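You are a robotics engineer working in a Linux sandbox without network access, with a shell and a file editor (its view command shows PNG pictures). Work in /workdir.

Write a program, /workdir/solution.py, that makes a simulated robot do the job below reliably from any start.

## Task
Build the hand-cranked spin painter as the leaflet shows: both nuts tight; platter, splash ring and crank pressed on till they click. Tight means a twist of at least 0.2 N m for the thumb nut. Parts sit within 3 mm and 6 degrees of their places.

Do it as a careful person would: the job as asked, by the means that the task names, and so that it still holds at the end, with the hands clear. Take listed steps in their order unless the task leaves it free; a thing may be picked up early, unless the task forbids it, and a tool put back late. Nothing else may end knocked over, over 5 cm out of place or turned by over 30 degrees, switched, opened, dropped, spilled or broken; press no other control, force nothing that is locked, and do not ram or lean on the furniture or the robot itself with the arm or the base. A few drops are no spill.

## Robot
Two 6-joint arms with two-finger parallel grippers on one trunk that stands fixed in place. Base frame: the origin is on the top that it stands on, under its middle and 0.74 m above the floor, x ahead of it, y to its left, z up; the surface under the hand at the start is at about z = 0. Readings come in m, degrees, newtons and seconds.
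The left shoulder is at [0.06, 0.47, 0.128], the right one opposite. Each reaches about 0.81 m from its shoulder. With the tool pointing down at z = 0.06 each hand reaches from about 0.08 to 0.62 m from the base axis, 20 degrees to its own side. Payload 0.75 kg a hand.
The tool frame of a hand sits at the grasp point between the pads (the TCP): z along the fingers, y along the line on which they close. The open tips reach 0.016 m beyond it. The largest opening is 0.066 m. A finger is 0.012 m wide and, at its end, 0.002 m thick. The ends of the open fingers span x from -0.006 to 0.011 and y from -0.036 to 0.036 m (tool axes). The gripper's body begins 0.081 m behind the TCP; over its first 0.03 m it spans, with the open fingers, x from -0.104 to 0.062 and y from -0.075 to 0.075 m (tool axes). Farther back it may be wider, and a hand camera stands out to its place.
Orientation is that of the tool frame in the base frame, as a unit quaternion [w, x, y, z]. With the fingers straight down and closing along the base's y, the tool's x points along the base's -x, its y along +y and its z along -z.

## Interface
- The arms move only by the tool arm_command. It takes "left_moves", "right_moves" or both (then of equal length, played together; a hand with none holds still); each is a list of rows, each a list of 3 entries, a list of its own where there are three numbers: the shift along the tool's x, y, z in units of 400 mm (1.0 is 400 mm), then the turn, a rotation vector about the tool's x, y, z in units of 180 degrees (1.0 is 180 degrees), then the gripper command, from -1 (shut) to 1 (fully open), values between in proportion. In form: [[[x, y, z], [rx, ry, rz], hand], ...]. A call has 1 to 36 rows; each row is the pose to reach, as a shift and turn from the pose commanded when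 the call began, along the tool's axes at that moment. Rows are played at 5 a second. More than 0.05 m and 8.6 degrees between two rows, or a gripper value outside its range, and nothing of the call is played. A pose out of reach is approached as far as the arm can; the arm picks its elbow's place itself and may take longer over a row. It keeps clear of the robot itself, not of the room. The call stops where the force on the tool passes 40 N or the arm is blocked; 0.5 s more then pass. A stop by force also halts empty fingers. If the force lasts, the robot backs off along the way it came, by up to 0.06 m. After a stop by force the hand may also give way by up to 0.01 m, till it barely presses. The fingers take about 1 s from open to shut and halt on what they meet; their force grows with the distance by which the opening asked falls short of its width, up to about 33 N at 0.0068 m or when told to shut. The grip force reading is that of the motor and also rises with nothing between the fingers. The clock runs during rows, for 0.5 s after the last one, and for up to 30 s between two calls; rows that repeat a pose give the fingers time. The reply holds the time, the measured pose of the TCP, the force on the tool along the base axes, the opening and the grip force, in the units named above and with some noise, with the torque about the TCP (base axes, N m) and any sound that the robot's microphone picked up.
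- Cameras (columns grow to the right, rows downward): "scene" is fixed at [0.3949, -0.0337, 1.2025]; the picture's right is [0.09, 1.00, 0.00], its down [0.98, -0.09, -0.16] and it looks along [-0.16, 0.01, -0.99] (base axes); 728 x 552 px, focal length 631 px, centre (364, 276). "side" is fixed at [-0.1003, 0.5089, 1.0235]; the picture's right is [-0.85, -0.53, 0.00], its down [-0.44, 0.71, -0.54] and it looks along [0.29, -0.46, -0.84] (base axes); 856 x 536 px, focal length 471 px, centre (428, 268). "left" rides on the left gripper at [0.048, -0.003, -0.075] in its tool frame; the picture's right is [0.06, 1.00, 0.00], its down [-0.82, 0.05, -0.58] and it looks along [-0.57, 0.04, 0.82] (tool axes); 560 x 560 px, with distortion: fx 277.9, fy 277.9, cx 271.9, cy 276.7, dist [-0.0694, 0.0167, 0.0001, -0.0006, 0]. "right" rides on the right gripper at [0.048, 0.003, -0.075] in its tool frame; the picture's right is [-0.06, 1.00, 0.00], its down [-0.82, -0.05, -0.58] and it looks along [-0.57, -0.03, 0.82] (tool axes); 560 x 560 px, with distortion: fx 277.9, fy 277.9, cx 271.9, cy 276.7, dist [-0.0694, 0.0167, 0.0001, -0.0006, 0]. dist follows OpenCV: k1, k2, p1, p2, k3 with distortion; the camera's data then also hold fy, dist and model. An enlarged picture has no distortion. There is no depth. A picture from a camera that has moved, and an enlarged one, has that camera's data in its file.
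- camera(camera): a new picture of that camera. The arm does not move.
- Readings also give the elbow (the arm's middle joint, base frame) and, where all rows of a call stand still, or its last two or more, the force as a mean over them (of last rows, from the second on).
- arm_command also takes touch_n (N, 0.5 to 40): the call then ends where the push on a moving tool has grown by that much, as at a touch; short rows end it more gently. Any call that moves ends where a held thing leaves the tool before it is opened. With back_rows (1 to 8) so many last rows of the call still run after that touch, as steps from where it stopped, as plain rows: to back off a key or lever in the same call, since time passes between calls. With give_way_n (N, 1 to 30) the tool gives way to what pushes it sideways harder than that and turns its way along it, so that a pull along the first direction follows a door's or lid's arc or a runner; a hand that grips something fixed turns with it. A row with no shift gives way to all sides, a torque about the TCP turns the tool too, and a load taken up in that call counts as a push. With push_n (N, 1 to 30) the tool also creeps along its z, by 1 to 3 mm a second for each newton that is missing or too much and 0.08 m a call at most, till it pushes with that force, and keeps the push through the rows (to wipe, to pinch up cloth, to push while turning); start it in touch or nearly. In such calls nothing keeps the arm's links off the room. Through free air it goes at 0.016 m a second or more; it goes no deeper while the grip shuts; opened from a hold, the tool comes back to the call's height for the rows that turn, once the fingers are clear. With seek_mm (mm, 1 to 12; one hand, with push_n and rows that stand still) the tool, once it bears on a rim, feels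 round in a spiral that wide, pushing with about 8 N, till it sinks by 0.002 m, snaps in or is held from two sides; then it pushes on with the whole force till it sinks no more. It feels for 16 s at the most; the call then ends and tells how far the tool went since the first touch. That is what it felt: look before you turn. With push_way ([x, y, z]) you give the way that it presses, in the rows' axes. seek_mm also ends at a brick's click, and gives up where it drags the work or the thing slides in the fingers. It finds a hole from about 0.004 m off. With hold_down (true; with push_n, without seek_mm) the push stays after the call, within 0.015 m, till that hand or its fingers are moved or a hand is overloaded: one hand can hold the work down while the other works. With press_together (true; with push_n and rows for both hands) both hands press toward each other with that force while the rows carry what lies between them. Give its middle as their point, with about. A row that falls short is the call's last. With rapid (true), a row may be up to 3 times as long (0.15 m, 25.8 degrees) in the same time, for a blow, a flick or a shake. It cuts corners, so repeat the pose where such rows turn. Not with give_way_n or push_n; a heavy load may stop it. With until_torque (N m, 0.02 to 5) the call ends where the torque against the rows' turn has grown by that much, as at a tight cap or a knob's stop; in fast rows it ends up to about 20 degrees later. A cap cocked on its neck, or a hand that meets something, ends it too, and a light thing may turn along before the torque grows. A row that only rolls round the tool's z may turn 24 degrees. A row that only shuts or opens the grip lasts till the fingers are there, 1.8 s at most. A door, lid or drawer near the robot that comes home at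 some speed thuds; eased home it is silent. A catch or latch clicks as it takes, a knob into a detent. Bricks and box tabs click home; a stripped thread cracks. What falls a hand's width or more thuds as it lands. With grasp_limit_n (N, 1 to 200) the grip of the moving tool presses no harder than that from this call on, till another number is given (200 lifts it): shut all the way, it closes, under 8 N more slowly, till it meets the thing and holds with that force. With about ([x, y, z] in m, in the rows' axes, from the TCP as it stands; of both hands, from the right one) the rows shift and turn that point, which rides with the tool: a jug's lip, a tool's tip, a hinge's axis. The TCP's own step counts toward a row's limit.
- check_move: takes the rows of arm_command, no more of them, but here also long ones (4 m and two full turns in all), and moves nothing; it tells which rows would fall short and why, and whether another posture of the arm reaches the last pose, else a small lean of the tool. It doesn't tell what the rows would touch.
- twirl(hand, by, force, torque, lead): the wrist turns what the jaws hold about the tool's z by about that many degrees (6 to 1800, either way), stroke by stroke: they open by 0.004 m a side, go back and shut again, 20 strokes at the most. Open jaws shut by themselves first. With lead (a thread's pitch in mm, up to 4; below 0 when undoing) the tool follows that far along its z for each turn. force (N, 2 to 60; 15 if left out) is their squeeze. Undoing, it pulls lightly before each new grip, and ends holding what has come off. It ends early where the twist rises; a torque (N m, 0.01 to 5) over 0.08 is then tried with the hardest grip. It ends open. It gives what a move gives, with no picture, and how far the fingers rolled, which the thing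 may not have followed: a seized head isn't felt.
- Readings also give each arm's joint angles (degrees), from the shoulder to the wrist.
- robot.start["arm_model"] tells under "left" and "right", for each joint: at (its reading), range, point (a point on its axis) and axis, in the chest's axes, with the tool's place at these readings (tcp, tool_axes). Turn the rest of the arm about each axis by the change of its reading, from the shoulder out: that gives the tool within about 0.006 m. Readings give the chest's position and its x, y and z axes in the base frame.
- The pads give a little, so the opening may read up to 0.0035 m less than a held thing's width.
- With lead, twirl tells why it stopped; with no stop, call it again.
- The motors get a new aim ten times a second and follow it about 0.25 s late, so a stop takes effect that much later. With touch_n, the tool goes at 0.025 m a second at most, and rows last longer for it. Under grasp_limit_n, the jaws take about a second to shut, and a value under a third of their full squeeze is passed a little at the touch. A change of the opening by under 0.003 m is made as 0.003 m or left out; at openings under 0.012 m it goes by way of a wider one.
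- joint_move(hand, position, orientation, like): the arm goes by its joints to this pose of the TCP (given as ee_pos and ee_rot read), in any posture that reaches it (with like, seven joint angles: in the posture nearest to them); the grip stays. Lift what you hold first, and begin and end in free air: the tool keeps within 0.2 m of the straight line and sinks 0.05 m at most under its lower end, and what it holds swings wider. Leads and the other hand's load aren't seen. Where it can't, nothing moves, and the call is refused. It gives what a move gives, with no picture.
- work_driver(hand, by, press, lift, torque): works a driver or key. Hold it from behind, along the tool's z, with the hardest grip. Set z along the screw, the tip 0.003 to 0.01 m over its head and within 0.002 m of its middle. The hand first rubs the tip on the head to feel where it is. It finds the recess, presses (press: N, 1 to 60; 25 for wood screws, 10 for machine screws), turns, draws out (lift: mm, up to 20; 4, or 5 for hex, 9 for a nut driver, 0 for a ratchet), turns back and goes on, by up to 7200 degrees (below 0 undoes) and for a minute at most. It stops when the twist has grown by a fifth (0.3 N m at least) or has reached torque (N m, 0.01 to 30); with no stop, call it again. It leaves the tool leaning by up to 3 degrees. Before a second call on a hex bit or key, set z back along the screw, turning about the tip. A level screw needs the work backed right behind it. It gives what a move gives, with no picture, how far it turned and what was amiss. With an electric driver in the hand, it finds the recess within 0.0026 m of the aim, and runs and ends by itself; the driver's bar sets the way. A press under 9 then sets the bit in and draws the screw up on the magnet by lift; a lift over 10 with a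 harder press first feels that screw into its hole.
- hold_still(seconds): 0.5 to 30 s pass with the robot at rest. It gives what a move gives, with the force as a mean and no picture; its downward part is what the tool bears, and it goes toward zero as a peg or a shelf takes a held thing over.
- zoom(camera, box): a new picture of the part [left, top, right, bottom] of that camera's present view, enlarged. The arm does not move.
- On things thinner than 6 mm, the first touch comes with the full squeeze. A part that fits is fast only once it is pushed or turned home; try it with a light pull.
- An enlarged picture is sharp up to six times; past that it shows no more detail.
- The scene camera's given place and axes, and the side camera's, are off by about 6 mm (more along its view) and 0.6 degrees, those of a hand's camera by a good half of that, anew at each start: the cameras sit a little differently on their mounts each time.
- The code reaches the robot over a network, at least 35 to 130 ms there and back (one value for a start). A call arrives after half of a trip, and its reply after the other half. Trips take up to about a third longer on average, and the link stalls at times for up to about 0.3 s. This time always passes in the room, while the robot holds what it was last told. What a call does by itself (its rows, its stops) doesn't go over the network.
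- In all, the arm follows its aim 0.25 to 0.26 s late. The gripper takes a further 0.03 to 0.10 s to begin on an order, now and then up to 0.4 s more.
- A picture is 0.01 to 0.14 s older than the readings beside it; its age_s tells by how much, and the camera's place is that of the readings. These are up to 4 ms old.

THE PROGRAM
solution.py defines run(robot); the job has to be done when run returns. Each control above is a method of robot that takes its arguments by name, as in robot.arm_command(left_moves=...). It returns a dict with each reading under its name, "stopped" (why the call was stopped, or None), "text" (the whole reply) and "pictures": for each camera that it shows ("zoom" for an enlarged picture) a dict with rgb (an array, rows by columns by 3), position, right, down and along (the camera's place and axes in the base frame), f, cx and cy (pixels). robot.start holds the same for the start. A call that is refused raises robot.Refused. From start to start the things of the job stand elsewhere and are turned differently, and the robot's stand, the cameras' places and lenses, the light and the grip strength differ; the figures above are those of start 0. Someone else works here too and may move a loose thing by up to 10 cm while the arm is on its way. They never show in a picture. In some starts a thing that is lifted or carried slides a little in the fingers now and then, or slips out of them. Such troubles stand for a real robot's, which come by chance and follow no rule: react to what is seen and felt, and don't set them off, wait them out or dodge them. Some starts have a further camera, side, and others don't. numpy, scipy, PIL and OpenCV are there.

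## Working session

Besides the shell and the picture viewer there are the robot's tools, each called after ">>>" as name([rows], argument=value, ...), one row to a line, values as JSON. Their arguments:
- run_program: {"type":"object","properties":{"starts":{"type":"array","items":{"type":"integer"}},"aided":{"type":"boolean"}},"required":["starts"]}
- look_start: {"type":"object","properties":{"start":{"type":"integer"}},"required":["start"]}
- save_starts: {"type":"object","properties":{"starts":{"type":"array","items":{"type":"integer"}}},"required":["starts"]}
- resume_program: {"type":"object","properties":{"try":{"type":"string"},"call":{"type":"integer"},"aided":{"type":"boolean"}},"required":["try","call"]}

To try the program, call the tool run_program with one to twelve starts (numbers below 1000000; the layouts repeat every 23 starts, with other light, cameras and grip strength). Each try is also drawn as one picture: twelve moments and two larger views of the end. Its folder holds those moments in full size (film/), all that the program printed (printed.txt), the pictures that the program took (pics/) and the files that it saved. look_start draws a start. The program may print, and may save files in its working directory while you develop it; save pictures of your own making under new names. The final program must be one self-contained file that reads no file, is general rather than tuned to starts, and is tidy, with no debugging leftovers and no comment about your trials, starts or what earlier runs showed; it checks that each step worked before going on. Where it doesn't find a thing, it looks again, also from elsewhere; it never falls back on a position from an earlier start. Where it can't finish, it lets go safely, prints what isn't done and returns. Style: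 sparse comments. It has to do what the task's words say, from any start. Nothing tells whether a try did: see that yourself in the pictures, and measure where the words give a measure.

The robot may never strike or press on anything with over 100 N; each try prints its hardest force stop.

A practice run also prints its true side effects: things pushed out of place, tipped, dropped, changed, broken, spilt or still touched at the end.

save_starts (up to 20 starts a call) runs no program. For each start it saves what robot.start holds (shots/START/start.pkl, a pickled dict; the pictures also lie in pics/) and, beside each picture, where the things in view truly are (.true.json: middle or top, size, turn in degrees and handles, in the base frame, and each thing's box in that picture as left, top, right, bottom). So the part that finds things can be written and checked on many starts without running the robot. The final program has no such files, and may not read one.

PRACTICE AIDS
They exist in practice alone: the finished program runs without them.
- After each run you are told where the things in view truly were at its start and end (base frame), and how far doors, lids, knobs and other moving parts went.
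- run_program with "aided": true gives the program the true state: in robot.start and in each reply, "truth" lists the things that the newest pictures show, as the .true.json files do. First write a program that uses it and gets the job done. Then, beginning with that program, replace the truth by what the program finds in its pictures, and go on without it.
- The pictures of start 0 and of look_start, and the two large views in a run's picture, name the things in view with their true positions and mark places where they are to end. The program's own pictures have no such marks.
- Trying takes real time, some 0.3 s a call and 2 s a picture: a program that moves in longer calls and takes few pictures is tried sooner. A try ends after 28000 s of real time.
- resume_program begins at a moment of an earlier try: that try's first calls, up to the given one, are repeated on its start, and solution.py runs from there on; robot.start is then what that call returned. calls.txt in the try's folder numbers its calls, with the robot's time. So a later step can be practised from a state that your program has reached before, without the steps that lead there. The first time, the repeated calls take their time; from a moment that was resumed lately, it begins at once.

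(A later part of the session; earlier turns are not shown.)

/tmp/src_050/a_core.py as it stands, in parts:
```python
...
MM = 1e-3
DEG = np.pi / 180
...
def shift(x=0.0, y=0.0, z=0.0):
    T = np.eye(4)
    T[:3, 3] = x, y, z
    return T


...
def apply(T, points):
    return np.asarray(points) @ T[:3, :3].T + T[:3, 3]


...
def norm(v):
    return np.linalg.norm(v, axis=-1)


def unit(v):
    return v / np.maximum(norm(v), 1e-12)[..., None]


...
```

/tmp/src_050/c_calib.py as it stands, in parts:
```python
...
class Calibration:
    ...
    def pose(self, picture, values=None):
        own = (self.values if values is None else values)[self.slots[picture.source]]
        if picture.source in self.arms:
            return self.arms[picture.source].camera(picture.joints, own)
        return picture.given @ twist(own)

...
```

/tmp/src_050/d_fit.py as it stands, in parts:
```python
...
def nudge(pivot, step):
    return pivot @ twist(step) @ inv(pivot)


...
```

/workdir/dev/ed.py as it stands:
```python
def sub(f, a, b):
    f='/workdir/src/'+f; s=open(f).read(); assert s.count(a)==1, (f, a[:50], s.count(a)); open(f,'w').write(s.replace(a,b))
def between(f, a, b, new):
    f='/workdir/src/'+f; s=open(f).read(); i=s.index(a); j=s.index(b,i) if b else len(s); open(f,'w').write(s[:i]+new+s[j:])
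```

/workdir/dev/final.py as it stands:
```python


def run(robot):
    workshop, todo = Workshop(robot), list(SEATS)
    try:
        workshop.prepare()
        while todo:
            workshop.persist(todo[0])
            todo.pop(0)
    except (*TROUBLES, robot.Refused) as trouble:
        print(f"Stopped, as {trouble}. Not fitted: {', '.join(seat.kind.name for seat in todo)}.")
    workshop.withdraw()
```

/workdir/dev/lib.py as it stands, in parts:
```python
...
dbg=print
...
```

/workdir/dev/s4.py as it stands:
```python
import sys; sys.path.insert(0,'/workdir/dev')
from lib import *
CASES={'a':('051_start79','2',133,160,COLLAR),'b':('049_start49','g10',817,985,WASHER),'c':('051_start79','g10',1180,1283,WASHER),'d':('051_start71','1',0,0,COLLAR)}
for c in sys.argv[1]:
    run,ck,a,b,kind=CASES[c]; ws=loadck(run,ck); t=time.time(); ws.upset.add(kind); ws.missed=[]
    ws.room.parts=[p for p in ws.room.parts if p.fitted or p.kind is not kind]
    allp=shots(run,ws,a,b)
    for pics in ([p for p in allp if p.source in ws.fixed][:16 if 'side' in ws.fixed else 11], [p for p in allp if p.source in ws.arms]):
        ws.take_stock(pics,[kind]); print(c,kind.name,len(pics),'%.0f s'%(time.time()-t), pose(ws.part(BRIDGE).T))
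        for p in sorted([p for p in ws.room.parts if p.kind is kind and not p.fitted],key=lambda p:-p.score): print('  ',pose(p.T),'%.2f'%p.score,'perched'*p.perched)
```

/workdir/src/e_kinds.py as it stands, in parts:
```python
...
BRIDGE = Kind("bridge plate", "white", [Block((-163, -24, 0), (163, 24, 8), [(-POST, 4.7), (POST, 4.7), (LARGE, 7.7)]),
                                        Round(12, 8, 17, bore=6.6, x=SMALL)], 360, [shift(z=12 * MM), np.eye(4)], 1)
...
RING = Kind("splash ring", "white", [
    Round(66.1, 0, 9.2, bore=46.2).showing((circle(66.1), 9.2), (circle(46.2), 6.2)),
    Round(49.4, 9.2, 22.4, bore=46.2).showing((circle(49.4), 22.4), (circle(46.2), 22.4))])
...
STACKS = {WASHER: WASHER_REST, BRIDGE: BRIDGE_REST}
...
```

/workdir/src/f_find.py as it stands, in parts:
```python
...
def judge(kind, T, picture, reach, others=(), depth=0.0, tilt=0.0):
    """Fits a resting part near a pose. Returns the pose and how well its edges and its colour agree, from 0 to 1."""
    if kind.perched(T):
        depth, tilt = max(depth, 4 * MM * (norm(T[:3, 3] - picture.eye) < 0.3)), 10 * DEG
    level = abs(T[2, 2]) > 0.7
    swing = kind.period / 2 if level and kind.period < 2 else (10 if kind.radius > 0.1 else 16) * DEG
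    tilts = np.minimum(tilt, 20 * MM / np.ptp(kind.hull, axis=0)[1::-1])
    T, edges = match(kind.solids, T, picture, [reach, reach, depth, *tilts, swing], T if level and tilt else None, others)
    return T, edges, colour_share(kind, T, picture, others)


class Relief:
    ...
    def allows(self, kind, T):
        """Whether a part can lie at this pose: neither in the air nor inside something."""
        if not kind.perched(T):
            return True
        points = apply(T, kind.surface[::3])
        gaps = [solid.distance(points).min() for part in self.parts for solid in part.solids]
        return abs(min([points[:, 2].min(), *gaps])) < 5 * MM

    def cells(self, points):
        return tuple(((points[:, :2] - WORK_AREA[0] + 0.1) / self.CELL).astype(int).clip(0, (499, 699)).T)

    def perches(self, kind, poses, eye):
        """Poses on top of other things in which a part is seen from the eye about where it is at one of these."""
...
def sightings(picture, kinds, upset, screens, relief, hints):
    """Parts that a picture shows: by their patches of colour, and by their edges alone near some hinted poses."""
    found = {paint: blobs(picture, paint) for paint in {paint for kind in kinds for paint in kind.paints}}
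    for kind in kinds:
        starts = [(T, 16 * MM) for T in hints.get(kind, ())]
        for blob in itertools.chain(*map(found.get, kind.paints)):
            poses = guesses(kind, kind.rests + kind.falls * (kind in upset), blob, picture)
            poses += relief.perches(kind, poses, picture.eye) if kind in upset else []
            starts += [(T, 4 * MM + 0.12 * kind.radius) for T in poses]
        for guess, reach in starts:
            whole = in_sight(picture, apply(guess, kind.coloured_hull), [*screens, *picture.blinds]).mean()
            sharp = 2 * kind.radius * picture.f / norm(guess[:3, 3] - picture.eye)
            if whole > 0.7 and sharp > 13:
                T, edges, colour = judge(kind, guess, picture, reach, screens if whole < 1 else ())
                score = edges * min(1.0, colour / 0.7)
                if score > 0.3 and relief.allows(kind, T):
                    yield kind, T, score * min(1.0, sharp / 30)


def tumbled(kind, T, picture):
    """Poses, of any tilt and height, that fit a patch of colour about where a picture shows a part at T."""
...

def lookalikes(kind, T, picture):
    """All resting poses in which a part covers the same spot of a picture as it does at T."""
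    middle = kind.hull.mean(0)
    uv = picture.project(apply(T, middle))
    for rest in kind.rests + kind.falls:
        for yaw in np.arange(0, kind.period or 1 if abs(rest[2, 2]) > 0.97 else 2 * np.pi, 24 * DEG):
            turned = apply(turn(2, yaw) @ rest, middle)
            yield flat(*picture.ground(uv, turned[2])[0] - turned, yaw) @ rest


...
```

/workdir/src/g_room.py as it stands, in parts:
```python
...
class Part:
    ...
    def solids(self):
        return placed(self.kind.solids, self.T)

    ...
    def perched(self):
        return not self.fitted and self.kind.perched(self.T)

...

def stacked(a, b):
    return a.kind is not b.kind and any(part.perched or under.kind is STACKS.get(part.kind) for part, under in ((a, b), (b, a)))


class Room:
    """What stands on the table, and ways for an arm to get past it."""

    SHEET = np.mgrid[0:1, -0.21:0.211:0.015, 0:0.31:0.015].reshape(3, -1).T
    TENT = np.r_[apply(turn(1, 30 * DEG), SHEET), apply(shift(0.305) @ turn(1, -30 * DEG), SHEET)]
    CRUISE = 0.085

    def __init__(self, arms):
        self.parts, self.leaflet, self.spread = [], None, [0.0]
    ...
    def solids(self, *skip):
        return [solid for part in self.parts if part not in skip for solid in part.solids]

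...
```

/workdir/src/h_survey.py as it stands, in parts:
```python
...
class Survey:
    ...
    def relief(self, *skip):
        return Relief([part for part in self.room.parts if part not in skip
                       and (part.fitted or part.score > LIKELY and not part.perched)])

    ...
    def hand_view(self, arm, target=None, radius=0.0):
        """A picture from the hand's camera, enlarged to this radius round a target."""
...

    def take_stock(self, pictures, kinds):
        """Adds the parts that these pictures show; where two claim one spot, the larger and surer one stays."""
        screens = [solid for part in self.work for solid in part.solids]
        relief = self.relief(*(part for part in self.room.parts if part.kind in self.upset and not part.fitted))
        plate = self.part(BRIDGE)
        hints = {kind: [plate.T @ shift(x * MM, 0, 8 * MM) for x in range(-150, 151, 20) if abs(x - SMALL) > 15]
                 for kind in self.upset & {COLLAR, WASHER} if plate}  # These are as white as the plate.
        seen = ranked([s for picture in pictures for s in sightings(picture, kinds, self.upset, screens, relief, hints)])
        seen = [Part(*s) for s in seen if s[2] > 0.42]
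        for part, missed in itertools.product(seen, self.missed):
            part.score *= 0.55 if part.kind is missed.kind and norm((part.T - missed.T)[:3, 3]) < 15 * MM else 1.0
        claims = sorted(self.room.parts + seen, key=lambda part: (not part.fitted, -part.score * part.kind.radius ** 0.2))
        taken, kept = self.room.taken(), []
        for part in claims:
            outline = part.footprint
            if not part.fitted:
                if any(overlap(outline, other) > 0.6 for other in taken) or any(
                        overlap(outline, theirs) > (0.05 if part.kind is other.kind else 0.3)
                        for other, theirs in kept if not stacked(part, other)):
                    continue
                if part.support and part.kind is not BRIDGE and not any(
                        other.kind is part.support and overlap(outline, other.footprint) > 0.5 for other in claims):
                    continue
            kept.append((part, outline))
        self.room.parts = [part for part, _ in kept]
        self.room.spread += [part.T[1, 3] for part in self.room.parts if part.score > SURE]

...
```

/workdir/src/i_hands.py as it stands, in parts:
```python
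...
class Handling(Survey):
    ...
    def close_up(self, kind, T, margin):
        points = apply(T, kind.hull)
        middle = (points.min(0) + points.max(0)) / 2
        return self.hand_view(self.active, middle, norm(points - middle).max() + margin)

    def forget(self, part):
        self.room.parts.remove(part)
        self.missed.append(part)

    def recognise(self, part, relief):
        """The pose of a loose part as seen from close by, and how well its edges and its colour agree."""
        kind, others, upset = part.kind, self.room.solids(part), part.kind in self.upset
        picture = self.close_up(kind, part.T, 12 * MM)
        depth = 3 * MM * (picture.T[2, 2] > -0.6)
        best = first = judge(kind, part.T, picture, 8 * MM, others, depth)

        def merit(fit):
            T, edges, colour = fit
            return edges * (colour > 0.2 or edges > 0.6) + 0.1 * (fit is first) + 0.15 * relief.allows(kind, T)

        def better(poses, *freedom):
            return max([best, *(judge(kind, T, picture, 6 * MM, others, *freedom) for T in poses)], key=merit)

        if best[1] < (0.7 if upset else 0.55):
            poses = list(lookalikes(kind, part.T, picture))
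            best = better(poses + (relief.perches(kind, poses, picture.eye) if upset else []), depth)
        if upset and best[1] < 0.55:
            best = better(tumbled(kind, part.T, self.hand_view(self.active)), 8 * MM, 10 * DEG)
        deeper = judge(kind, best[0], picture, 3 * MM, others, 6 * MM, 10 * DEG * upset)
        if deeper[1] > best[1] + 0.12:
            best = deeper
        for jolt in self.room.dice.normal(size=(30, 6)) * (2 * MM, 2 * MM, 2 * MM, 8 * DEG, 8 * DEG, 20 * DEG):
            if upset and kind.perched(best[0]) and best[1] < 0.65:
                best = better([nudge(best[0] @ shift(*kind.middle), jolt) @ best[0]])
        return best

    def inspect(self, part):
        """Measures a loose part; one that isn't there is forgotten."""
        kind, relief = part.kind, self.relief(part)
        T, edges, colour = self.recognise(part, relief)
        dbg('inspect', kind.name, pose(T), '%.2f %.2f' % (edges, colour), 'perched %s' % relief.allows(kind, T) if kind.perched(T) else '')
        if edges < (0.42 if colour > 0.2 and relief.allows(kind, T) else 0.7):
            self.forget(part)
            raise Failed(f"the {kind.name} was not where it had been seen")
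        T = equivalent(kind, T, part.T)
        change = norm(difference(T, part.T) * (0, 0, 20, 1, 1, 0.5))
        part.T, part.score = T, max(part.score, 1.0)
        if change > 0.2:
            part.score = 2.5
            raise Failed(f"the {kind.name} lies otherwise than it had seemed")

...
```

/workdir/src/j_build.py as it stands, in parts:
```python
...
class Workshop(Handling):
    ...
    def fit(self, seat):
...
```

```bash
cd /workdir/dev; cat > /tmp/p.py <<'E'
from ed import *
sub('f_find.py','''def lookalikes(''','''def rummage(kind, poses, picture, others, dice):
    """Fits a part that may lie anyhow: round after round, the best fits so far are jolted and fitted again."""
    fits = []
    for _ in range(8):
        fits += [judge(kind, T, picture, 3 * MM, others, 4 * MM, 5 * DEG) for T in poses]
        fits.sort(key=lambda fit: -fit[1] * (fit[2] > 0.2))
        if fits[0][1] > 0.65:
            break
        poses = [nudge(T @ shift(*kind.middle), jolt * (MM, MM, 2 * MM, 5 * DEG, 5 * DEG, 12 * DEG)) @ T
                 for T, _, _ in fits[:5] for jolt in dice.normal(size=(3, 6))]
    return fits[0]


def lookalikes(''')
sub('f_find.py','''        depth, tilt = max(depth, 4 * MM * (norm(T[:3, 3] - picture.eye) < 0.3)), 10 * DEG''',
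 '''        depth, tilt = max(depth, 4 * MM * (norm(T[:3, 3] - picture.eye) < 0.3)), tilt or 10 * DEG''')
between('i_hands.py','    def recognise(self','    def inspect(','''    def recognise(self, part, relief):
        """The pose of a loose part as seen from close by, and how well its edges and its colour agree."""
        kind, others, upset = part.kind, self.room.solids(part), part.kind in self.upset
        picture = self.close_up(kind, part.T, 12 * MM)
        depth = 3 * MM * (picture.T[2, 2] > -0.6)
        best = first = judge(kind, part.T, picture, 8 * MM, others, depth)

        def merit(fit):
            T, edges, colour = fit
            return edges * (colour > 0.2 or edges > 0.6) + 0.1 * (fit is first) + 0.1 * relief.allows(kind, T)

        if best[1] < (0.7 if upset else 0.55):
            poses = list(lookalikes(kind, part.T, picture))
            poses += relief.perches(kind, poses, picture.eye) if upset else []
            best = max([best, *(judge(kind, T, picture, 6 * MM, others, depth) for T in poses)], key=merit)
        if upset and best[1] < 0.6:
            poses = [best[0], *tumbled(kind, part.T, self.hand_view(self.active))]
            freer = rummage(kind, poses, picture, others, self.room.dice)
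        else:
            freer = judge(kind, best[0], picture, 3 * MM, others, 6 * MM, 10 * DEG * upset)
        return freer if freer[1] > best[1] + (0.03 if kind.perched(best[0]) else 0.12) else best

''')
sub('i_hands.py','relief.allows(kind, T) else 0.7):','relief.allows(kind, T) else 0.6 if colour > 0.2 else 0.7):')
between('g_room.py','def stacked(a, b):','class Room:','')
sub('h_survey.py','''    def take_stock(self''','''    def stacked(self, a, b):
        """Whether one of two parts may lie on or in the other, and is not just mistaken for it."""
        return any(under.kind is STACKS.get(part.kind) or part.kind in self.upset and part.kind is not under.kind and (
            under.kind is RING or part.perched and (under.kind is BRIDGE or under.kind.paints != part.kind.paints))
            for part, under in ((a, b), (b, a)))

    def take_stock(self''')
sub('h_survey.py','if not stacked(part, other)','if not self.stacked(part, other)')
E
PYTHONPATH=.:$PYTHONPATH python /tmp/p.py; python s4.py ab > /tmp/o1.txt & python s5.py abcde; wait; cat /tmp/o1.txt
```

```text
inspect small gear [402.0 -420.5 11.2 | 31.8 tilt 0.2] 0.66 0.86 perched False
    the small gear lies otherwise than it had seemed 11 s
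inspect small gear [401.7 -420.4 11.2 | -27.1 tilt 0.3] 0.64 0.97 perched False
    the small gear lies otherwise than it had seemed 25 s
inspect small gear [402.1 -420.5 10.5 | 1.2 tilt 0.1] 0.66 0.95 perched False
    the small gear lies otherwise than it had seemed 3 s
inspect small gear [382.7 -109.4 14.1 | 155.5 tilt 57.3] 0.67 0.89 perched True
    the small gear lies otherwise than it had seemed 7 s
inspect small gear [382.9 -109.2 14.0 | -152.7 tilt 57.5] 0.70 0.92 perched True
    the small gear lies otherwise than it had seemed 11 s
inspect small gear [383.2 -109.5 13.7 | 154.4 tilt 57.6] 0.71 0.84 perched True
    the small gear lies otherwise than it had seemed 7 s
inspect axle collar [380.7 -92.3 27.4 | -163.5 tilt 19.9] 0.56 1.00 perched False
    the axle collar was not where it had been seen 11 s
inspect axle collar [378.6 -93.3 29.8 | 1.6 tilt 27.5] 0.48 1.00 perched False
    the axle collar was not where it had been seen 11 s
inspect axle collar [160.1 59.7 81.7 | 161.3 tilt 157.7] 0.15 0.75 perched False
    the axle collar was not where it had been seen 13 s
inspect axle collar [192.3 19.3 21.4 | -176.9 tilt 56.3] 0.67 1.00 perched True
    the axle collar lies otherwise than it had seemed 10 s
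inspect axle collar [183.6 80.2 45.7 | 18.2 tilt 33.2] 0.65 1.00 perched True
    the axle collar lies otherwise than it had seemed 8 s
inspect platter [284.1 94.9 71.2 | 173.8 tilt 25.1] 0.58 0.94 perched True
    the platter lies otherwise than it had seemed 28 s
inspect platter [284.6 95.9 72.0 | -6.3 tilt 22.4] 0.57 0.86 perched True
    the platter lies otherwise than it had seemed 29 s
inspect bridge plate [358.3 -15.5 12.7 | -87.6 tilt 18.7] 0.57 0.94 perched True
a axle collar 16 7 s [302.0 -7.7 12.0 | -91.1 tilt 0.0]
   [-11.6 -311.4 0.0 | 0.0 tilt 0.0] 1.27 
   [302.9 20.7 19.9 | -91.1 tilt 0.9] 1.25 perched
   [378.5 -84.0 12.2 | -0.4 tilt 12.1] 0.59 perched
   [283.4 -59.3 20.8 | -91.2 tilt 4.4] 0.55 perched
   [310.8 -158.7 16.5 | -91.4 tilt 20.8] 0.50 perched
a axle collar 6 10 s [302.0 -7.7 12.0 | -91.1 tilt 0.0]
   [303.4 21.2 19.3 | -91.1 tilt 1.0] 1.29 perched
   [-11.6 -311.4 0.0 | 0.0 tilt 0.0] 1.27 
   [378.5 -84.0 12.2 | -0.4 tilt 12.1] 0.59 perched
   [283.4 -59.3 20.8 | -91.2 tilt 4.4] 0.55 perched
   [310.8 -158.7 16.5 | -91.4 tilt 20.8] 0.50 perched
b washer 16 7 s [282.2 -19.9 53.0 | -85.5 tilt 0.0]
   [489.6 -146.7 13.0 | 0.0 tilt 0.0] 1.67 
   [290.8 105.4 61.5 | -85.5 tilt 1.9] 1.04 perched
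b washer 30 15 s [282.2 -19.9 53.0 | -85.5 tilt 0.0]
   [489.6 -146.7 13.0 | 0.0 tilt 0.0] 1.67 
   [290.8 105.3 60.9 | -85.5 tilt 1.8] 1.44 perched
```

```bash
cd /workdir/dev; cat > /tmp/p.py <<'E'
from ed import *
sub('f_find.py','''    def cells(self''','''    def mimics(self, kind, T, eye):
        """Whether a perched part would, from the eye, just cover a known one of its colour and about its size."""
        ray = unit(apply(T, kind.middle) - eye)
        return kind.perched(T) and any(
            norm(np.cross(apply(part.T, part.kind.middle) - eye, ray)) < kind.radius for part in self.parts
            if part.kind.paints == kind.paints and part.kind.radius < 2 * kind.radius and (part.fitted or part.kind is not kind))

    def cells(self''')
sub('f_find.py','''relief.allows(kind, T):
''','''relief.allows(kind, T) and not relief.mimics(kind, T, picture.eye):
''')
sub('i_hands.py','''        return freer if freer[1] > best[1] + (0.03 if kind.perched(best[0]) else 0.12) else best
''','''        T, edges, colour = freer if freer[1] > best[1] + (0.03 if kind.perched(best[0]) else 0.12) else best
        dbg('inspect', kind.name, pose(T), '%.2f %.2f' % (edges, colour), 'perched %s' % relief.allows(kind, T) if kind.perched(T) else '')
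        least = 0.7 if colour < 0.2 else 0.42 if relief.allows(kind, T) else 0.6
        return T if edges > least and not relief.mimics(kind, T, picture.eye) else None
''')
between('i_hands.py','    def recognise(self','        picture = self.close_up','''    def recognise(self, part):
        """The pose of a loose part as seen from close by, or None."""
        kind, others, upset, relief = part.kind, self.room.solids(part), part.kind in self.upset, self.relief(part)
''')
between('i_hands.py','''        kind, relief = part.kind, self.relief(part)
        T, edges''','            self.forget(part)','''        kind, T = part.kind, self.recognise(part)
        if T is None:
''')
between('h_survey.py','    def stacked(','    def take_stock(','''    def stacked(self, a, b):
        """Whether one of two parts may lie on or in the other."""
        return a.kind is not b.kind and any(
            under.kind is STACKS.get(part.kind) or part.perched or part.kind in self.upset and under.kind is RING
            for part, under in ((a, b), (b, a)))

''')
E
PYTHONPATH=.:$PYTHONPATH python /tmp/p.py; python s4.py ab > /tmp/o1.txt & python s5.py cb; wait; cat /tmp/o1.txt; python s3.py abc | cut -c1-120 > /tmp/o1.txt & python s3.py def | cut -c1-120; wait; cat /tmp/o1.txt
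```

```text
inspect axle collar [380.7 -92.3 27.4 | -163.5 tilt 19.9] 0.56 1.00 perched False
    the axle collar was not where it had been seen 15 s
inspect axle collar [378.6 -93.3 29.8 | 1.6 tilt 27.5] 0.48 1.00 perched False
    the axle collar was not where it had been seen 10 s
inspect axle collar [160.1 59.7 81.7 | 161.3 tilt 157.7] 0.15 0.75 perched False
    the axle collar was not where it had been seen 14 s
inspect axle collar [192.3 19.3 21.4 | -176.9 tilt 56.3] 0.67 1.00 perched True
    the axle collar was not where it had been seen 10 s
inspect axle collar [183.6 80.2 45.7 | 18.2 tilt 33.2] 0.65 1.00 perched True
    the axle collar was not where it had been seen 7 s
inspect small gear [382.7 -109.4 14.1 | 155.5 tilt 57.3] 0.67 0.89 perched True
    the small gear lies otherwise than it had seemed 8 s
inspect small gear [382.9 -109.2 14.0 | -152.7 tilt 57.5] 0.70 0.92 perched True
    the small gear lies otherwise than it had seemed 11 s
inspect small gear [383.2 -109.5 13.7 | 154.4 tilt 57.6] 0.71 0.84 perched True
    the small gear lies otherwise than it had seemed 7 s
a axle collar 16 7 s [302.0 -7.7 12.0 | -91.1 tilt 0.0]
   [-11.6 -311.4 0.0 | 0.0 tilt 0.0] 1.27 
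   [302.9 20.7 19.9 | -91.1 tilt 0.9] 1.25 perched
   [283.4 -59.3 20.8 | -91.2 tilt 4.4] 0.55 perched
   [310.8 -158.7 16.5 | -91.4 tilt 20.8] 0.50 perched
a axle collar 6 9 s [302.0 -7.7 12.0 | -91.1 tilt 0.0]
   [303.4 21.2 19.3 | -91.1 tilt 1.0] 1.29 perched
   [-11.6 -311.4 0.0 | 0.0 tilt 0.0] 1.27 
   [283.4 -59.3 20.8 | -91.2 tilt 4.4] 0.55 perched
   [310.8 -158.7 16.5 | -91.4 tilt 20.8] 0.50 perched
b washer 16 5 s [282.2 -19.9 53.0 | -85.5 tilt 0.0]
   [489.6 -146.7 13.0 | 0.0 tilt 0.0] 1.67 
   [290.8 105.4 61.5 | -85.5 tilt 1.9] 1.04 perched
b washer 30 14 s [282.2 -19.9 53.0 | -85.5 tilt 0.0]
   [489.6 -146.7 13.0 | 0.0 tilt 0.0] 1.67 
   [290.8 105.3 60.9 | -85.5 tilt 1.8] 1.44 perched
== d platter 11 33 s
   [289.0 97.4 73.3 | 92.8 tilt 40.2] 1.17 perched
   [132.4 116.1 17.2 | 61.1 tilt 1.0] 0.42 perched
no hand can bring the platter
inspect platter [283.9 94.9 71.1 | -91.4 tilt 23.1] 0.62 0.92 perched True
    the platter lies otherwise than it had seemed
inspect platter [283.8 95.0 69.5 | 88.4 tilt 22.8] 0.58 0.88 perched True
    the platter lies otherwise than it had seemed
inspect platter [274.3 91.0 96.3 | -128.3 tilt 157.6] 0.52 0.91 perched True
    the platter lies otherwise than it had seemed
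== e bridge plate 11 12 s
   [391.1 25.8 12.0 | -76.4 tilt 0.0] 1.14 
plan bridge plate [391.1 25.8 12.0 | -76.4 tilt 0.0] direct left 1.1 1.1 0.0 [-53.  47.  54.  -3.  77.  21.] [-60.  31. 
inspect bridge plate [388.7 25.4 15.6 | -75.8 tilt 4.8] 0.91 0.94 
inspect bridge plate [388.2 25.6 15.5 | -75.8 tilt 4.4] 0.88 1.00 
== f thumb nut 14 17 s
   [224.6 -129.0 0.0 | -7.5 tilt 0.0] 1.23 
   [256.7 4.9 47.7 | 81.3 tilt 88.4] 0.43 perched
plan thumb nut [224.6 -129.0 0.0 | -7.5 tilt 0.0] direct right 1.6 0.0 1.6 [ 64.  16. 112.   1.  53.  16.] [ 56.  20.  9
inspect thumb nut [226.1 -129.7 12.6 | 169.9 tilt 180.0] 0.66 0.50 
    the thumb nut lies otherwise than it had seemed
inspect thumb nut [225.4 -130.2 12.5 | -159.6 tilt 180.0] 0.70 0.62 
    the thumb nut lies otherwise than it had seemed
inspect thumb nut [225.1 -130.9 12.2 | 170.3 tilt 180.0] 0.67 0.42 
    the thumb nut lies otherwise than it had seemed
inspect thumb nut [225.9 -129.5 12.3 | -159.8 tilt 180.0] 0.71 0.50 
    the thumb nut lies otherwise than it had seemed
== a medium gear 11 12 s
   [245.5 -38.9 16.5 | 5.1 tilt 0.6] 1.34 perched
plan medium gear [245.5 -38.9 16.5 | 5.1 tilt 0.6] direct right 0.1 0.0 0.1 [ 68.  29.  84.  -2.  67. -12.] [62. 33. 75.
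== b medium gear 16 24 s
   [400.9 -177.1 7.5 | -8.6 tilt 14.4] 1.28 perched
plan medium gear [400.9 -177.1 7.5 | -8.6 tilt 14.4] direct right 2.3 1.8 0.5 [  49.   30.   85.  -18.   71. -115.] [ 80
inspect medium gear [401.0 -177.5 8.1 | -8.7 tilt 15.2] 0.76 0.74 perched True
inspect medium gear [400.8 -177.4 8.3 | -8.7 tilt 15.1] 0.77 1.00 perched True
inspect medium gear [401.3 -177.2 8.0 | -8.8 tilt 15.2] 0.80 0.70 perched True
== c large gear 16 18 s
   [324.1 -150.6 16.2 | 3.8 tilt 18.6] 0.78 perched
plan large gear [324.1 -150.6 16.2 | 3.8 tilt 18.6] direct right 0.8 0.3 0.5 [ 48.  15. 107.   3.  52. -30.] [65. 36. 70
inspect large gear [324.1 -150.8 16.6 | 3.9 tilt 18.7] 0.76 0.86 perched True
```

```bash
cd /workdir; ls; ls dev src; wc -l src/*; cat dev/mk.py; cat dev/mkfinal.py
```

```text
dev
pics
runs
shots
solution.py
src
start0
v
dev:
an.py
ba.py
base0.py
c1.py
calrun.py
col.pkl
d1.py
d2.py
d3.py
devwrap.py
dims.py
e1.py
e10.py
e11.py
e12.py
e2.py
e3.py
e4.py
e5.py
e6.py
e7.py
e8.py
e9.py
ed.py
f1.py
f2.py
final.py
fitk.py
fuzz.py
g1.py
g2.py
g3.pkl
g3.py
g4.py
h1.py
h2.py
inject.py
kin0.py
l1.py
l2.py
l3.py
last.py
lg.py
lib.py
m1.py
m2.py
main.py
maindrop.py
mainnoside.py
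mainslip.py
mk.py
mkfinal.py
mont.py
names.py
p1.py
p2.py
p3.py
p4.py
p5.py
p6.py
p7.py
q1.py
q2.py
q3.py
q4.py
q5.py
q6.py
r1.py
r2.py
r3.py
s.sh
s1.py
s2.py
s3.py
s4.py
s5.py
selfcol.py
sm.sh
stiff.py
t1.py
t2.py
t3.py
t4.py
t5.py
t6.py
tq.py
tune.py
u1.py
u2.py
u3.py
vf.py
w1.py
w2.py
w3.py
x1.py
x2.py
x3.py
x4.py
x5.py
x6.py
y1.py
y2.py
y3.py
y4.py
y5.py
y6.py
z1.py
z2.py
z3.py
z4.py

src:
a_core.py
a_solids.py
b_arm.py
c_calib.py
d_fit.py
e_kinds.py
f_find.py
g_room.py
h_survey.py
i_hands.py
j_build.py
   159 src/a_core.py
   167 src/a_solids.py
   252 src/b_arm.py
    97 src/c_calib.py
    98 src/d_fit.py
   144 src/e_kinds.py
   247 src/f_find.py
   251 src/g_room.py
   199 src/h_survey.py
   210 src/i_hands.py
   409 src/j_build.py
  2233 total
"""mk.py [last] | mk.py last run first [main]"""
import sys, glob, base64
a=sys.argv[1:]; last=int(a[0]) if a else 18
head="STATE, CALL, FIRST, LAST = None, 0, 0, %d\n"%last
if len(a)>2:
    f=sorted(glob.glob(f'/workdir/runs/{a[1]}/ck_{a[2]}_*.pkl'))[0]; call=int(f[:-4].split('_')[-1])
    head="STATE, CALL, FIRST, LAST = %r, %d, %d, %d\n"%(base64.b64encode(open(f,'rb').read()).decode(),call,int(a[2].rstrip('abc')),last); print('resume',a[1],'call',call)
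import os; main=os.environ.get("M","main")
open('/workdir/solution.py','w').write(''.join(open(f).read() for f in sorted(glob.glob('/workdir/src/*.py')))+open('/workdir/dev/devwrap.py').read()+head+open(f'/workdir/dev/{main}.py').read())
import glob, re, ast
s=''.join(open(f).read() for f in sorted(glob.glob('/workdir/src/*.py')))+open('/workdir/dev/final.py').read()
s=''.join(l for l in s.splitlines(True) if not l.lstrip().startswith('dbg('))
assert 'dbg' not in s
ast.parse(s); open('/workdir/solution.py','w').write(s); print(len(s.splitlines()), max(map(len,s.splitlines())))
```

```bash
cd /workdir/dev; cat fuzz.py; cat names.py; cat final.py; ls /workdir/runs | tail -20
```

```text
"""fuzz.py run ck seed [rate]: runs the building code on a kinematic stand-in, with random troubles, to shake out exceptions"""
import sys
exec(open('/workdir/dev/lib.py').read())
run, ck, seed = sys.argv[1], sys.argv[2], int(sys.argv[3]); RATE = float(sys.argv[4]) if len(sys.argv) > 4 else 0.01
rng = np.random.default_rng(seed); VERB = os.environ.get('V')
def dbg(*a):
    if VERB or str(a[0]).startswith('TROUBLE'): print(*a, [f.name for f in traceback.extract_tb(a[1].__traceback__)][1:] if str(a[0]).startswith('TROUBLE') else '')
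class Mock:
    class Refused(Exception): pass
    def __init__(s): s.n = 0; s.start = FakeRobot('/workdir/runs/' + run).start
    def bind(s, ws):
        s.ws = ws; s.aim = {k: a.aim.copy() for k, a in ws.arms.items()}; s.q = {k: a.q.copy() for k, a in ws.arms.items()}; s.w = {k: 0.066 for k in ws.arms}; s.want = 0.02
    def reply(s, **more):
        r = dict(stopped=None, time=0, text='')
        for k, a in s.ws.arms.items():
            T = a.chain(s.q[k])[-1]; fn = sys._getframe(); names = []
            while fn: names.append(fn.f_code.co_name); fn = fn.f_back
            r.update({k + '_ee_pos': T[:3, 3], k + '_ee_rot': np.roll(Rotation.from_matrix(T[:3, :3]).as_quat(), 1), k + '_joint angles': np.insert(s.q[k] * a.signs / DEG, 2, 0),
                      k + '_grip_width': s.w[k], k + '_force': [0, 0, 12.0 * (rng.random() < (0.5 if 'press_ring' == names[4] else RATE))], k + '_grasp_force': 30, k + '_ft_torque': [0, 0, 0.45 * ('tighten' in names) * (rng.random() < 0.7)]})
        if 'press' in names and rng.random() < 0.25: r['heard'] = 'click'
        r.update(more); return r
    def arm_command(s, left_moves=None, right_moves=None, **o):
        s.n += 1; k = 'left' if left_moves else 'right'; a = s.ws.arms[k]; rows = left_moves or right_moves; assert 1 <= len(rows) <= 36
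        Ds = [twist([*np.array(r[0]) * 0.4, *np.array(r[1]) * np.pi]) for r in rows]
        for A, B in zip([np.eye(4)] + Ds, Ds):
            d = inv(A) @ B; rv = rotvec(d); roll = norm(rv[:2]) < 1e-3 and norm(d[:3, 3]) < 1e-4
            if norm(d[:3, 3]) > 0.05 or norm(rv) > (24 if roll else 8.6) * DEG: print('ROW TOO LONG', norm(d[:3, 3]), norm(rv) / DEG, [f.name for f in traceback.extract_stack()[-5:-1]]); raise s.Refused('row')
        T0 = a.chain(s.aim[k])[-1]
        for D in Ds:
            s.aim[k] = a.solve(T0 @ D); pull = s.aim[k] - a.lead(s.q[k], 0); b = a.friction(s.q[k]); s.q[k] = s.q[k] + pull - pull.clip(-b, b)
        g = (rows[-1][2] + 1) * 0.033
        if g > 1e-4: s.w[k] = g
        elif s.w[k] > s.want: s.w[k] = s.want - 0.001
        if g < 1e-4 and rng.random() < RATE / 5: s.w[k] = 0.0
        stop = ('until_torque' in o and rng.random() < 0.3) or rng.random() < RATE / 10
        if stop: s.aim[k] = s.q[k].copy()
        return s.reply(stopped='torque' if stop else None)
    def joint_move(s, hand, position, orientation):
        a = s.ws.arms[hand]; s.aim[hand] = a.solve(frame(Rotation.from_quat(np.roll(orientation, -1)).as_matrix(), position)); return s.reply()
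    def pic(s, camera):
        s.n += 1
        if camera in s.ws.arms: a = s.ws.arms[camera]; T = a.chain(s.q[camera])[-1] @ a.mount
        else: T = s.ws.fixed[camera].given
        return dict(rgb=np.zeros((560, 560, 3), np.uint8), f=278., cx=280., cy=280., right=T[:3, 0], down=T[:3, 1], along=T[:3, 2], position=T[:3, 3])
    def camera(s, camera): return dict(pictures={camera: s.pic(camera)})
    def zoom(s, camera, box): return dict(pictures={'zoom': s.pic(camera)})
_R = rb = Mock(); ws = loadck(run, ck); rb.bind(ws); ws.calibration.add = lambda p: None; ws.missed = getattr(ws, "missed", [])
fresh = Workshop(rb); fresh.__dict__.update(ws.__dict__); ws = fresh; rb.ws = ws
for k, v in vars(Room(ws.arms.values())).items(): ws.room.__dict__.setdefault(k, v)
homes = [(p.kind, p.T.copy()) for p in ws.room.parts]
def match(solids, T, picture, spread, pivot=None, others=()):
    outline(placed(solids, T), picture, others)
    return nudge(shift(*T[:3, 3]), np.array(spread) * 0.05 * rng.normal(size=6)) @ T, 0.2 if rng.random() < RATE else 0.8
def search(solids, T, *a): return T, 0.5, None
def colour_share(*a): return 0.9
def sightings(picture, kinds, upset, screens, relief):
    for kind in kinds:
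        for k, T in [h for h in homes if h[0] is kind]: yield k, T.copy(), 0.8
_take = Workshop.take
def take(self, plan): rb.want = plan.grip.width; return _take(self, plan)
Workshop.take = take
t = time.time(); ws.ATTEMPTS = 9
if hasattr(ws, 'build') and os.environ.get('B'): ws.build()
else:
  for k, seat in enumerate(SEATS):
    if k < int(ck): continue
    n = rb.n
    try: ws.persist(seat)
    except Failed as e: print('GAVE UP', k, e); break
    print('seat', k, rb.n - n, round(time.time() - t), flush=True)
"""crude undefined-name check"""
import ast,builtins,sys
src=open(sys.argv[1] if len(sys.argv)>1 else '/workdir/solution.py').read(); t=ast.parse(src)
defined=set(dir(builtins)); attrs=set()
for n in ast.walk(t):
    if isinstance(n,(ast.FunctionDef,ast.ClassDef)): defined.add(n.name); attrs.add(n.name)
    elif isinstance(n,ast.Name) and isinstance(n.ctx,ast.Store): defined.add(n.id); attrs.add(n.id)
    elif isinstance(n,ast.arg): defined.add(n.arg)
    elif isinstance(n,ast.alias): defined.add((n.asname or n.name).split('.')[0])
    elif isinstance(n,ast.ExceptHandler) and n.name: defined.add(n.name)
    elif isinstance(n,ast.Attribute) and isinstance(n.ctx,ast.Store): attrs.add(n.attr)
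used={n.id for n in ast.walk(t) if isinstance(n,ast.Name) and isinstance(n.ctx,ast.Load)}|{n.attr for n in ast.walk(t) if isinstance(n,ast.Attribute) and isinstance(n.ctx,ast.Load)}
print('undefined',{n.id for n in ast.walk(t) if isinstance(n,ast.Name)}-defined)
print('attrs',{n.attr for n in ast.walk(t) if isinstance(n,ast.Attribute) and isinstance(n.value,ast.Name) and n.value.id in('self','arm','room','part','kind','seat','plan','picture','grip')}-attrs)
print('unused',{n.name for n in ast.walk(t) if isinstance(n,(ast.FunctionDef,ast.ClassDef)) and not n.name.startswith('__')}-used)


def run(robot):
    workshop, todo = Workshop(robot), list(SEATS)
    try:
        workshop.prepare()
        while todo:
            workshop.persist(todo[0])
            todo.pop(0)
    except (*TROUBLES, robot.Refused) as trouble:
        print(f"Stopped, as {trouble}. Not fitted: {', '.join(seat.kind.name for seat in todo)}.")
    workshop.withdraw()
048_start55
048_start56
049_start32
049_start33
049_start34
049_start46
049_start47
049_start49
050_start50
050_start52
050_start54
050_start57
050_start69
050_start70
051_start71
051_start72
051_start74
051_start76
051_start78
051_start79
```

```bash
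cd /workdir/src; cat a_core.py a_solids.py
```

```text
"""Builds the spin painter in the order of its leaflet.

The arms and cameras are first calibrated on the table's texture. Each part is
then found by fitting its shape to pictures, measured again in the hand, fitted,
and checked before the next one is fetched. Units: metres and radians.
"""
import collections
import contextlib
import copy
import functools
import itertools

import cv2
import numpy as np
from numpy.linalg import inv
from scipy.sparse.csgraph import dijkstra
from scipy.spatial import ConvexHull
from scipy.spatial.transform import Rotation

MM = 1e-3
DEG = np.pi / 180
UP = np.array([0.0, 0.0, 1.0])


class Failed(Exception):
    """A step did not work."""


TROUBLES = Failed, ValueError, cv2.error


# ---------------------------------------------------------------- geometry

def shift(x=0.0, y=0.0, z=0.0):
    T = np.eye(4)
    T[:3, 3] = x, y, z
    return T


def turn(axis, angle):
    """Rotation about axis 0, 1 or 2; a stack of them for an array of angles."""
    T = np.zeros(np.shape(angle) + (4, 4))
    i, j = (axis + 1) % 3, (axis + 2) % 3
    T[..., 3, 3] = T[..., axis, axis] = 1
    T[..., i, i] = T[..., j, j] = np.cos(angle)
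    T[..., j, i] = np.sin(angle)
    T[..., i, j] = -np.sin(angle)
    return T


def frame(R, p):
    T = np.eye(4)
    T[:3, :3], T[:3, 3] = R, p
    return T


def twist(v):
    return frame(cv2.Rodrigues(np.array(v[3:6], float))[0], v[:3])


def rotvec(T):
    return Rotation.from_matrix(T[:3, :3]).as_rotvec()


def difference(goal, T):
    """Shift and turn from a pose to a goal, in the base's axes."""
    return np.r_[goal[:3, 3] - T[:3, 3], rotvec(goal @ inv(T))]


def apply(T, points):
    return np.asarray(points) @ T[:3, :3].T + T[:3, 3]


def flat(x, y, z=0.0, yaw=0.0):
    return shift(x, y, z) @ turn(2, yaw)


def yaw_of(T):
    return np.arctan2(T[1, 0], T[0, 0])


def tilt_of(T):
    return np.arccos(np.clip(T[2, 2], -1, 1))


def wrap(angle, period=2 * np.pi):
    return (angle + period / 2) % period - period / 2


def norm(v):
    return np.linalg.norm(v, axis=-1)


def unit(v):
    return v / np.maximum(norm(v), 1e-12)[..., None]


def tool_pose(p, yaw, pitch=0.0):
    """Fingers down, camera looking towards yaw, fingers leaning that way by pitch."""
    return flat(*p, yaw) @ turn(1, np.pi - pitch)


class Picture:
    """A picture with its lens and the camera's pose."""

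    def __init__(self, data, source):
        self.source, self.rgb = source, data["rgb"]
        self.f, self.centre = data["f"], np.array([data["cx"], data["cy"]]) - 0.5
        self.dist = np.array(data.get("dist", np.zeros(5)), float)
        self.size = np.array(self.rgb.shape[1::-1])
        axes = np.array([data["right"], data["down"], data["along"]]).T
        self.given = frame(Rotation.from_matrix(axes).as_matrix(), data["position"])
        self.T, self.joints, self.table, self.masks = self.given, None, None, []

    def tones(self):
        return cv2.GaussianBlur(np.log(self.rgb.astype(np.float32) + 20), (0, 0), 0.7)

    @property
    def blinds(self):
        """The robot's own pieces that stand in the view."""
        return placed(self.masks, self.T)

    @property
    def eye(self):
        return self.T[:3, 3]

    def project(self, points):
        Y = (points - self.eye) @ self.T[:3, :3]
        x, y = np.moveaxis(Y[..., :2] / np.maximum(Y[..., 2:], 1e-3), -1, 0)
        k1, k2, p1, p2 = self.dist[:4]
        r = np.minimum(x * x + y * y, 3)
        g = 1 + k1 * r + k2 * r * r
        return self.centre + self.f * np.stack([x * g + 2 * p1 * x * y + p2 * (r + 2 * x * x),
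                                                y * g + 2 * p2 * x * y + p1 * (r + 2 * y * y)], -1)

    def rays(self, uv):
        """Directions, in the camera's frame, of these pixels."""
        n = (np.reshape(uv, (-1, 1, 2)) - self.centre) / self.f
        n = cv2.undistortPointsIter(n, np.eye(3), self.dist, None, None, (3, 20, 1e-9))
        return np.c_[n[:, 0], np.ones(len(n))]

    def ground(self, uv, z=0.0):
        return on_plane(self.T, self.rays(uv), z)

    def inside(self, uv, margin=3):
        return np.all((uv > margin) & (uv < self.size - 1 - margin), -1)


def on_plane(T, rays, z=0.0):
    d = rays @ T[:3, :3].T
    return T[:3, 3] + d * ((z - T[2, 3]) / np.minimum(d[:, 2], -1e-3))[:, None]


def sample(image, uv):
    grid = np.reshape(uv, (len(uv), -1, 2)).astype(np.float32)
    out = cv2.remap(image, grid, None, cv2.INTER_LINEAR, borderMode=cv2.BORDER_REPLICATE)
    return out.reshape(np.shape(uv)[:-1] + image.shape[2:])



# ---------------------------------------------------------------- solids

def circle(radius, n=None):
    a = np.linspace(0, 2 * np.pi, (n or int(np.clip(3 * radius, 20, 96))) + 1)
    return radius * np.c_[np.cos(a), np.sin(a)]


def polygon(radius, sides, phase=0.0):
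    """A regular outline with its flats at this radius, in pieces of about 2 mm."""
    a = np.linspace(0, 2 * np.pi, sides + 1) + phase * DEG
    corners = radius / np.cos(np.pi / sides) * np.c_[np.cos(a), np.sin(a)]
    pieces = int(norm(corners[1] - corners[0]) / 2.3)
    return np.concatenate([np.linspace(p, q, pieces, False) for p, q in zip(corners, corners[1:])] + [corners[:1]])


def loop(outline, z):
    points = np.c_[outline, np.full(len(outline), z)]
    return np.stack([points[:-1], points[1:]], 1)


def line(a, b, n):
    points = np.linspace(a, b, n + 1)
    return np.stack([points[:-1], points[1:]], 1)


def teeth(count, tip):
    """Flanks of a gear's teeth, the first tooth along x."""
    widths = (1.2, 1.4, 1.2, 0.5) if count < 20 else (2.0, 1.75, 1.3, 0.6)
    flank = np.c_[tip - np.array([4.6, 3.2, 1.7, 0.1]), widths]
    tooth = np.concatenate([loop(flank, 0), loop(flank * (1, -1), 0), loop([[tip, -0.4], [tip, 0.4]], 0)])
    return np.concatenate([apply(turn(2, 2 * np.pi * k / count), tooth) for k in range(count)])


class Solid:
    """A piece of a shape: its edges, what it hides and how far points are from it."""

    SKIN = 0.2 * MM
    at = np.eye(4)

    def moved(self, T):
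        other = copy.copy(self)
        other.at = T @ self.at
        return other

    def edges(self, eye):
        return apply(self.at, self.own_edges(apply(inv(self.at), eye)))

    def own_edges(self, eye):
        return self.lines

    def showing(self, *loops):
        """The same solid, with only these outlines (mm), each at its height, for edges."""
        self.lines = np.concatenate([loop(outline, z) for outline, z in loops]) * MM
        return self

    def hides(self, points, eye):
        back = inv(self.at)
        start = apply(back, points)
        return self.crosses(start, apply(back, eye) - start)

    def distance(self, points):
        return self.gap(apply(inv(self.at), points))

    def surface(self):
        """Points all over it, up to 2 mm apart."""
        axes = [np.linspace(a, b, 2 + int((b - a) / (2 * MM))) for a, b in zip(self.hull.min(0), self.hull.max(0))]
        grid = np.stack(np.meshgrid(*axes), -1).reshape(-1, 3)
        return apply(self.at, grid[abs(self.gap(grid) + 0.7 * MM) < 0.8 * MM])


class Round(Solid):
    """A cylinder about z, in mm; it may be bored, bevelled at the top, or toothed."""

    def __init__(self, radius, low, high, bore=0.0, bevel=0.0, x=0.0, count=0):
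        self.at, self.toothed = shift(x * MM), count > 0
        self.radius, self.low, self.high, self.bore, self.bevel = np.array([radius, low, high, bore, bevel]) * MM
        if count:
            lines = [teeth(count, radius) + (0, 0, high)]
        else:
            lines = [loop(circle(radius), z) for z in (low, high - bevel)]
        if bevel:
            lines.append(loop(circle(radius - bevel), high))
        if bore:
            lines += [loop(circle(bore), z) for z in (low, high)]
        self.lines = np.concatenate(lines) * MM
        self.core = np.concatenate([loop(circle(bore + (radius - bore) * k, 12), low + (high - low) * h)[:, 0]
                                    for k, h in ((0.4, 0.9), (0.65, 0.5))]) * MM
        self.hull = np.concatenate([loop(circle(radius), z)[::2, 0] for z in
                                    np.linspace(low, high, 2 + int((high - low) / 12))]) * MM

    def own_edges(self, eye):
        away = norm(eye[:2])
        if self.toothed or self.high - self.low < 5 * MM or away < 1.5 * self.radius:
            return self.lines
        n = 1 + int((self.high - self.low) / (1.5 * MM))
        sides = [self.radius * np.array([np.cos(a), np.sin(a)])
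                 for a in np.arctan2(eye[1], eye[0]) + np.array([-1, 1]) * np.arccos(self.radius / away)]
        return np.concatenate([self.lines] + [line([*p, self.low], [*p, self.high - self.bevel], n) for p in sides])

    def crosses(self, start, way):
        ends = np.array([[self.low + self.SKIN], [self.high - self.bevel - self.SKIN]])
        t = np.sort(np.clip((ends - start[:, 2]) / (way[:, 2] + 1e-12), 0, 1), 0)
        p, d = start[:, :2], way[:, :2]
        nearest = np.clip(-(p * d).sum(1) / ((d * d).sum(1) + 1e-12), t[0], t[1])
        r = norm(p + d * np.stack([nearest, t[0], t[1]])[..., None])
        outer = self.radius - (5.5 * MM if self.toothed else self.SKIN)
        return (t[1] > t[0]) & (r[0] < outer) & (r[1:].max(0) > self.bore + self.SKIN)

    def gap(self, points):
        r, z = norm(points[..., :2]), points[..., 2]
        across = np.maximum(r - self.radius, self.bore - r) if self.bore else r - self.radius
        along = np.maximum(self.low - z, z - self.high)
        return np.hypot(across.clip(0), along.clip(0)) + np.maximum(across, along).clip(max=0)


class Convex(Solid):
    """The hull of some corners, in mm."""

    def __init__(self, corners):
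        self.hull = np.array(corners) * MM
        self.planes = np.unique(ConvexHull(self.hull).equations.round(7), axis=0)

    def crosses(self, start, way):
        slope = way @ self.planes[:, :3].T + 1e-12
        t = -(start @ self.planes[:, :3].T + self.planes[:, 3] + self.SKIN) / slope
        return np.where(slope < 0, t, 0).max(1).clip(0) < np.where(slope > 0, t, 1).min(1).clip(max=1)

    def gap(self, points):
        beyond = points @ self.planes[:, :3].T + self.planes[:, 3]
        return beyond.max(-1)


class Block(Convex):
    """A box between two corners, in mm, with round holes (x, radius) along its middle."""

    def __init__(self, low, high, holes=()):
        corners = np.array(list(itertools.product(*zip(low, high))), float)
        super().__init__(corners)
        self.lines = np.concatenate(
            [line(a, b, int(np.clip(norm(a - b) / 2.5, 3, 40))) for a, b in itertools.combinations(corners, 2)
             if np.count_nonzero(a - b) == 1] +
            [loop(circle(r) + (x, 0), high[2]) for x, r in holes]) * MM
        shares = np.array(list(itertools.product(np.linspace(0.1, 0.9, 8), (0.2, 0.5, 0.8), [0.8])))
        self.core = (corners[0] + (corners[-1] - corners[0]) * shares) * MM
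        self.hull = self.lines[::2, 0]


def box(low, high):
    return Convex(list(itertools.product(*zip(low, high))))


def placed(solids, T):
    return [solid.moved(T) for solid in solids]


def hull(solids):
    return np.concatenate([apply(solid.at, solid.hull) for solid in solids])


def in_sight(picture, points, solids):
    seen = picture.inside(picture.project(points)) & ((points - picture.eye) @ picture.T[:3, 2] > 0.02)
    for solid in solids:
        if seen.any():
            seen[seen] = ~solid.hides(points[seen], picture.eye)
    return seen
```

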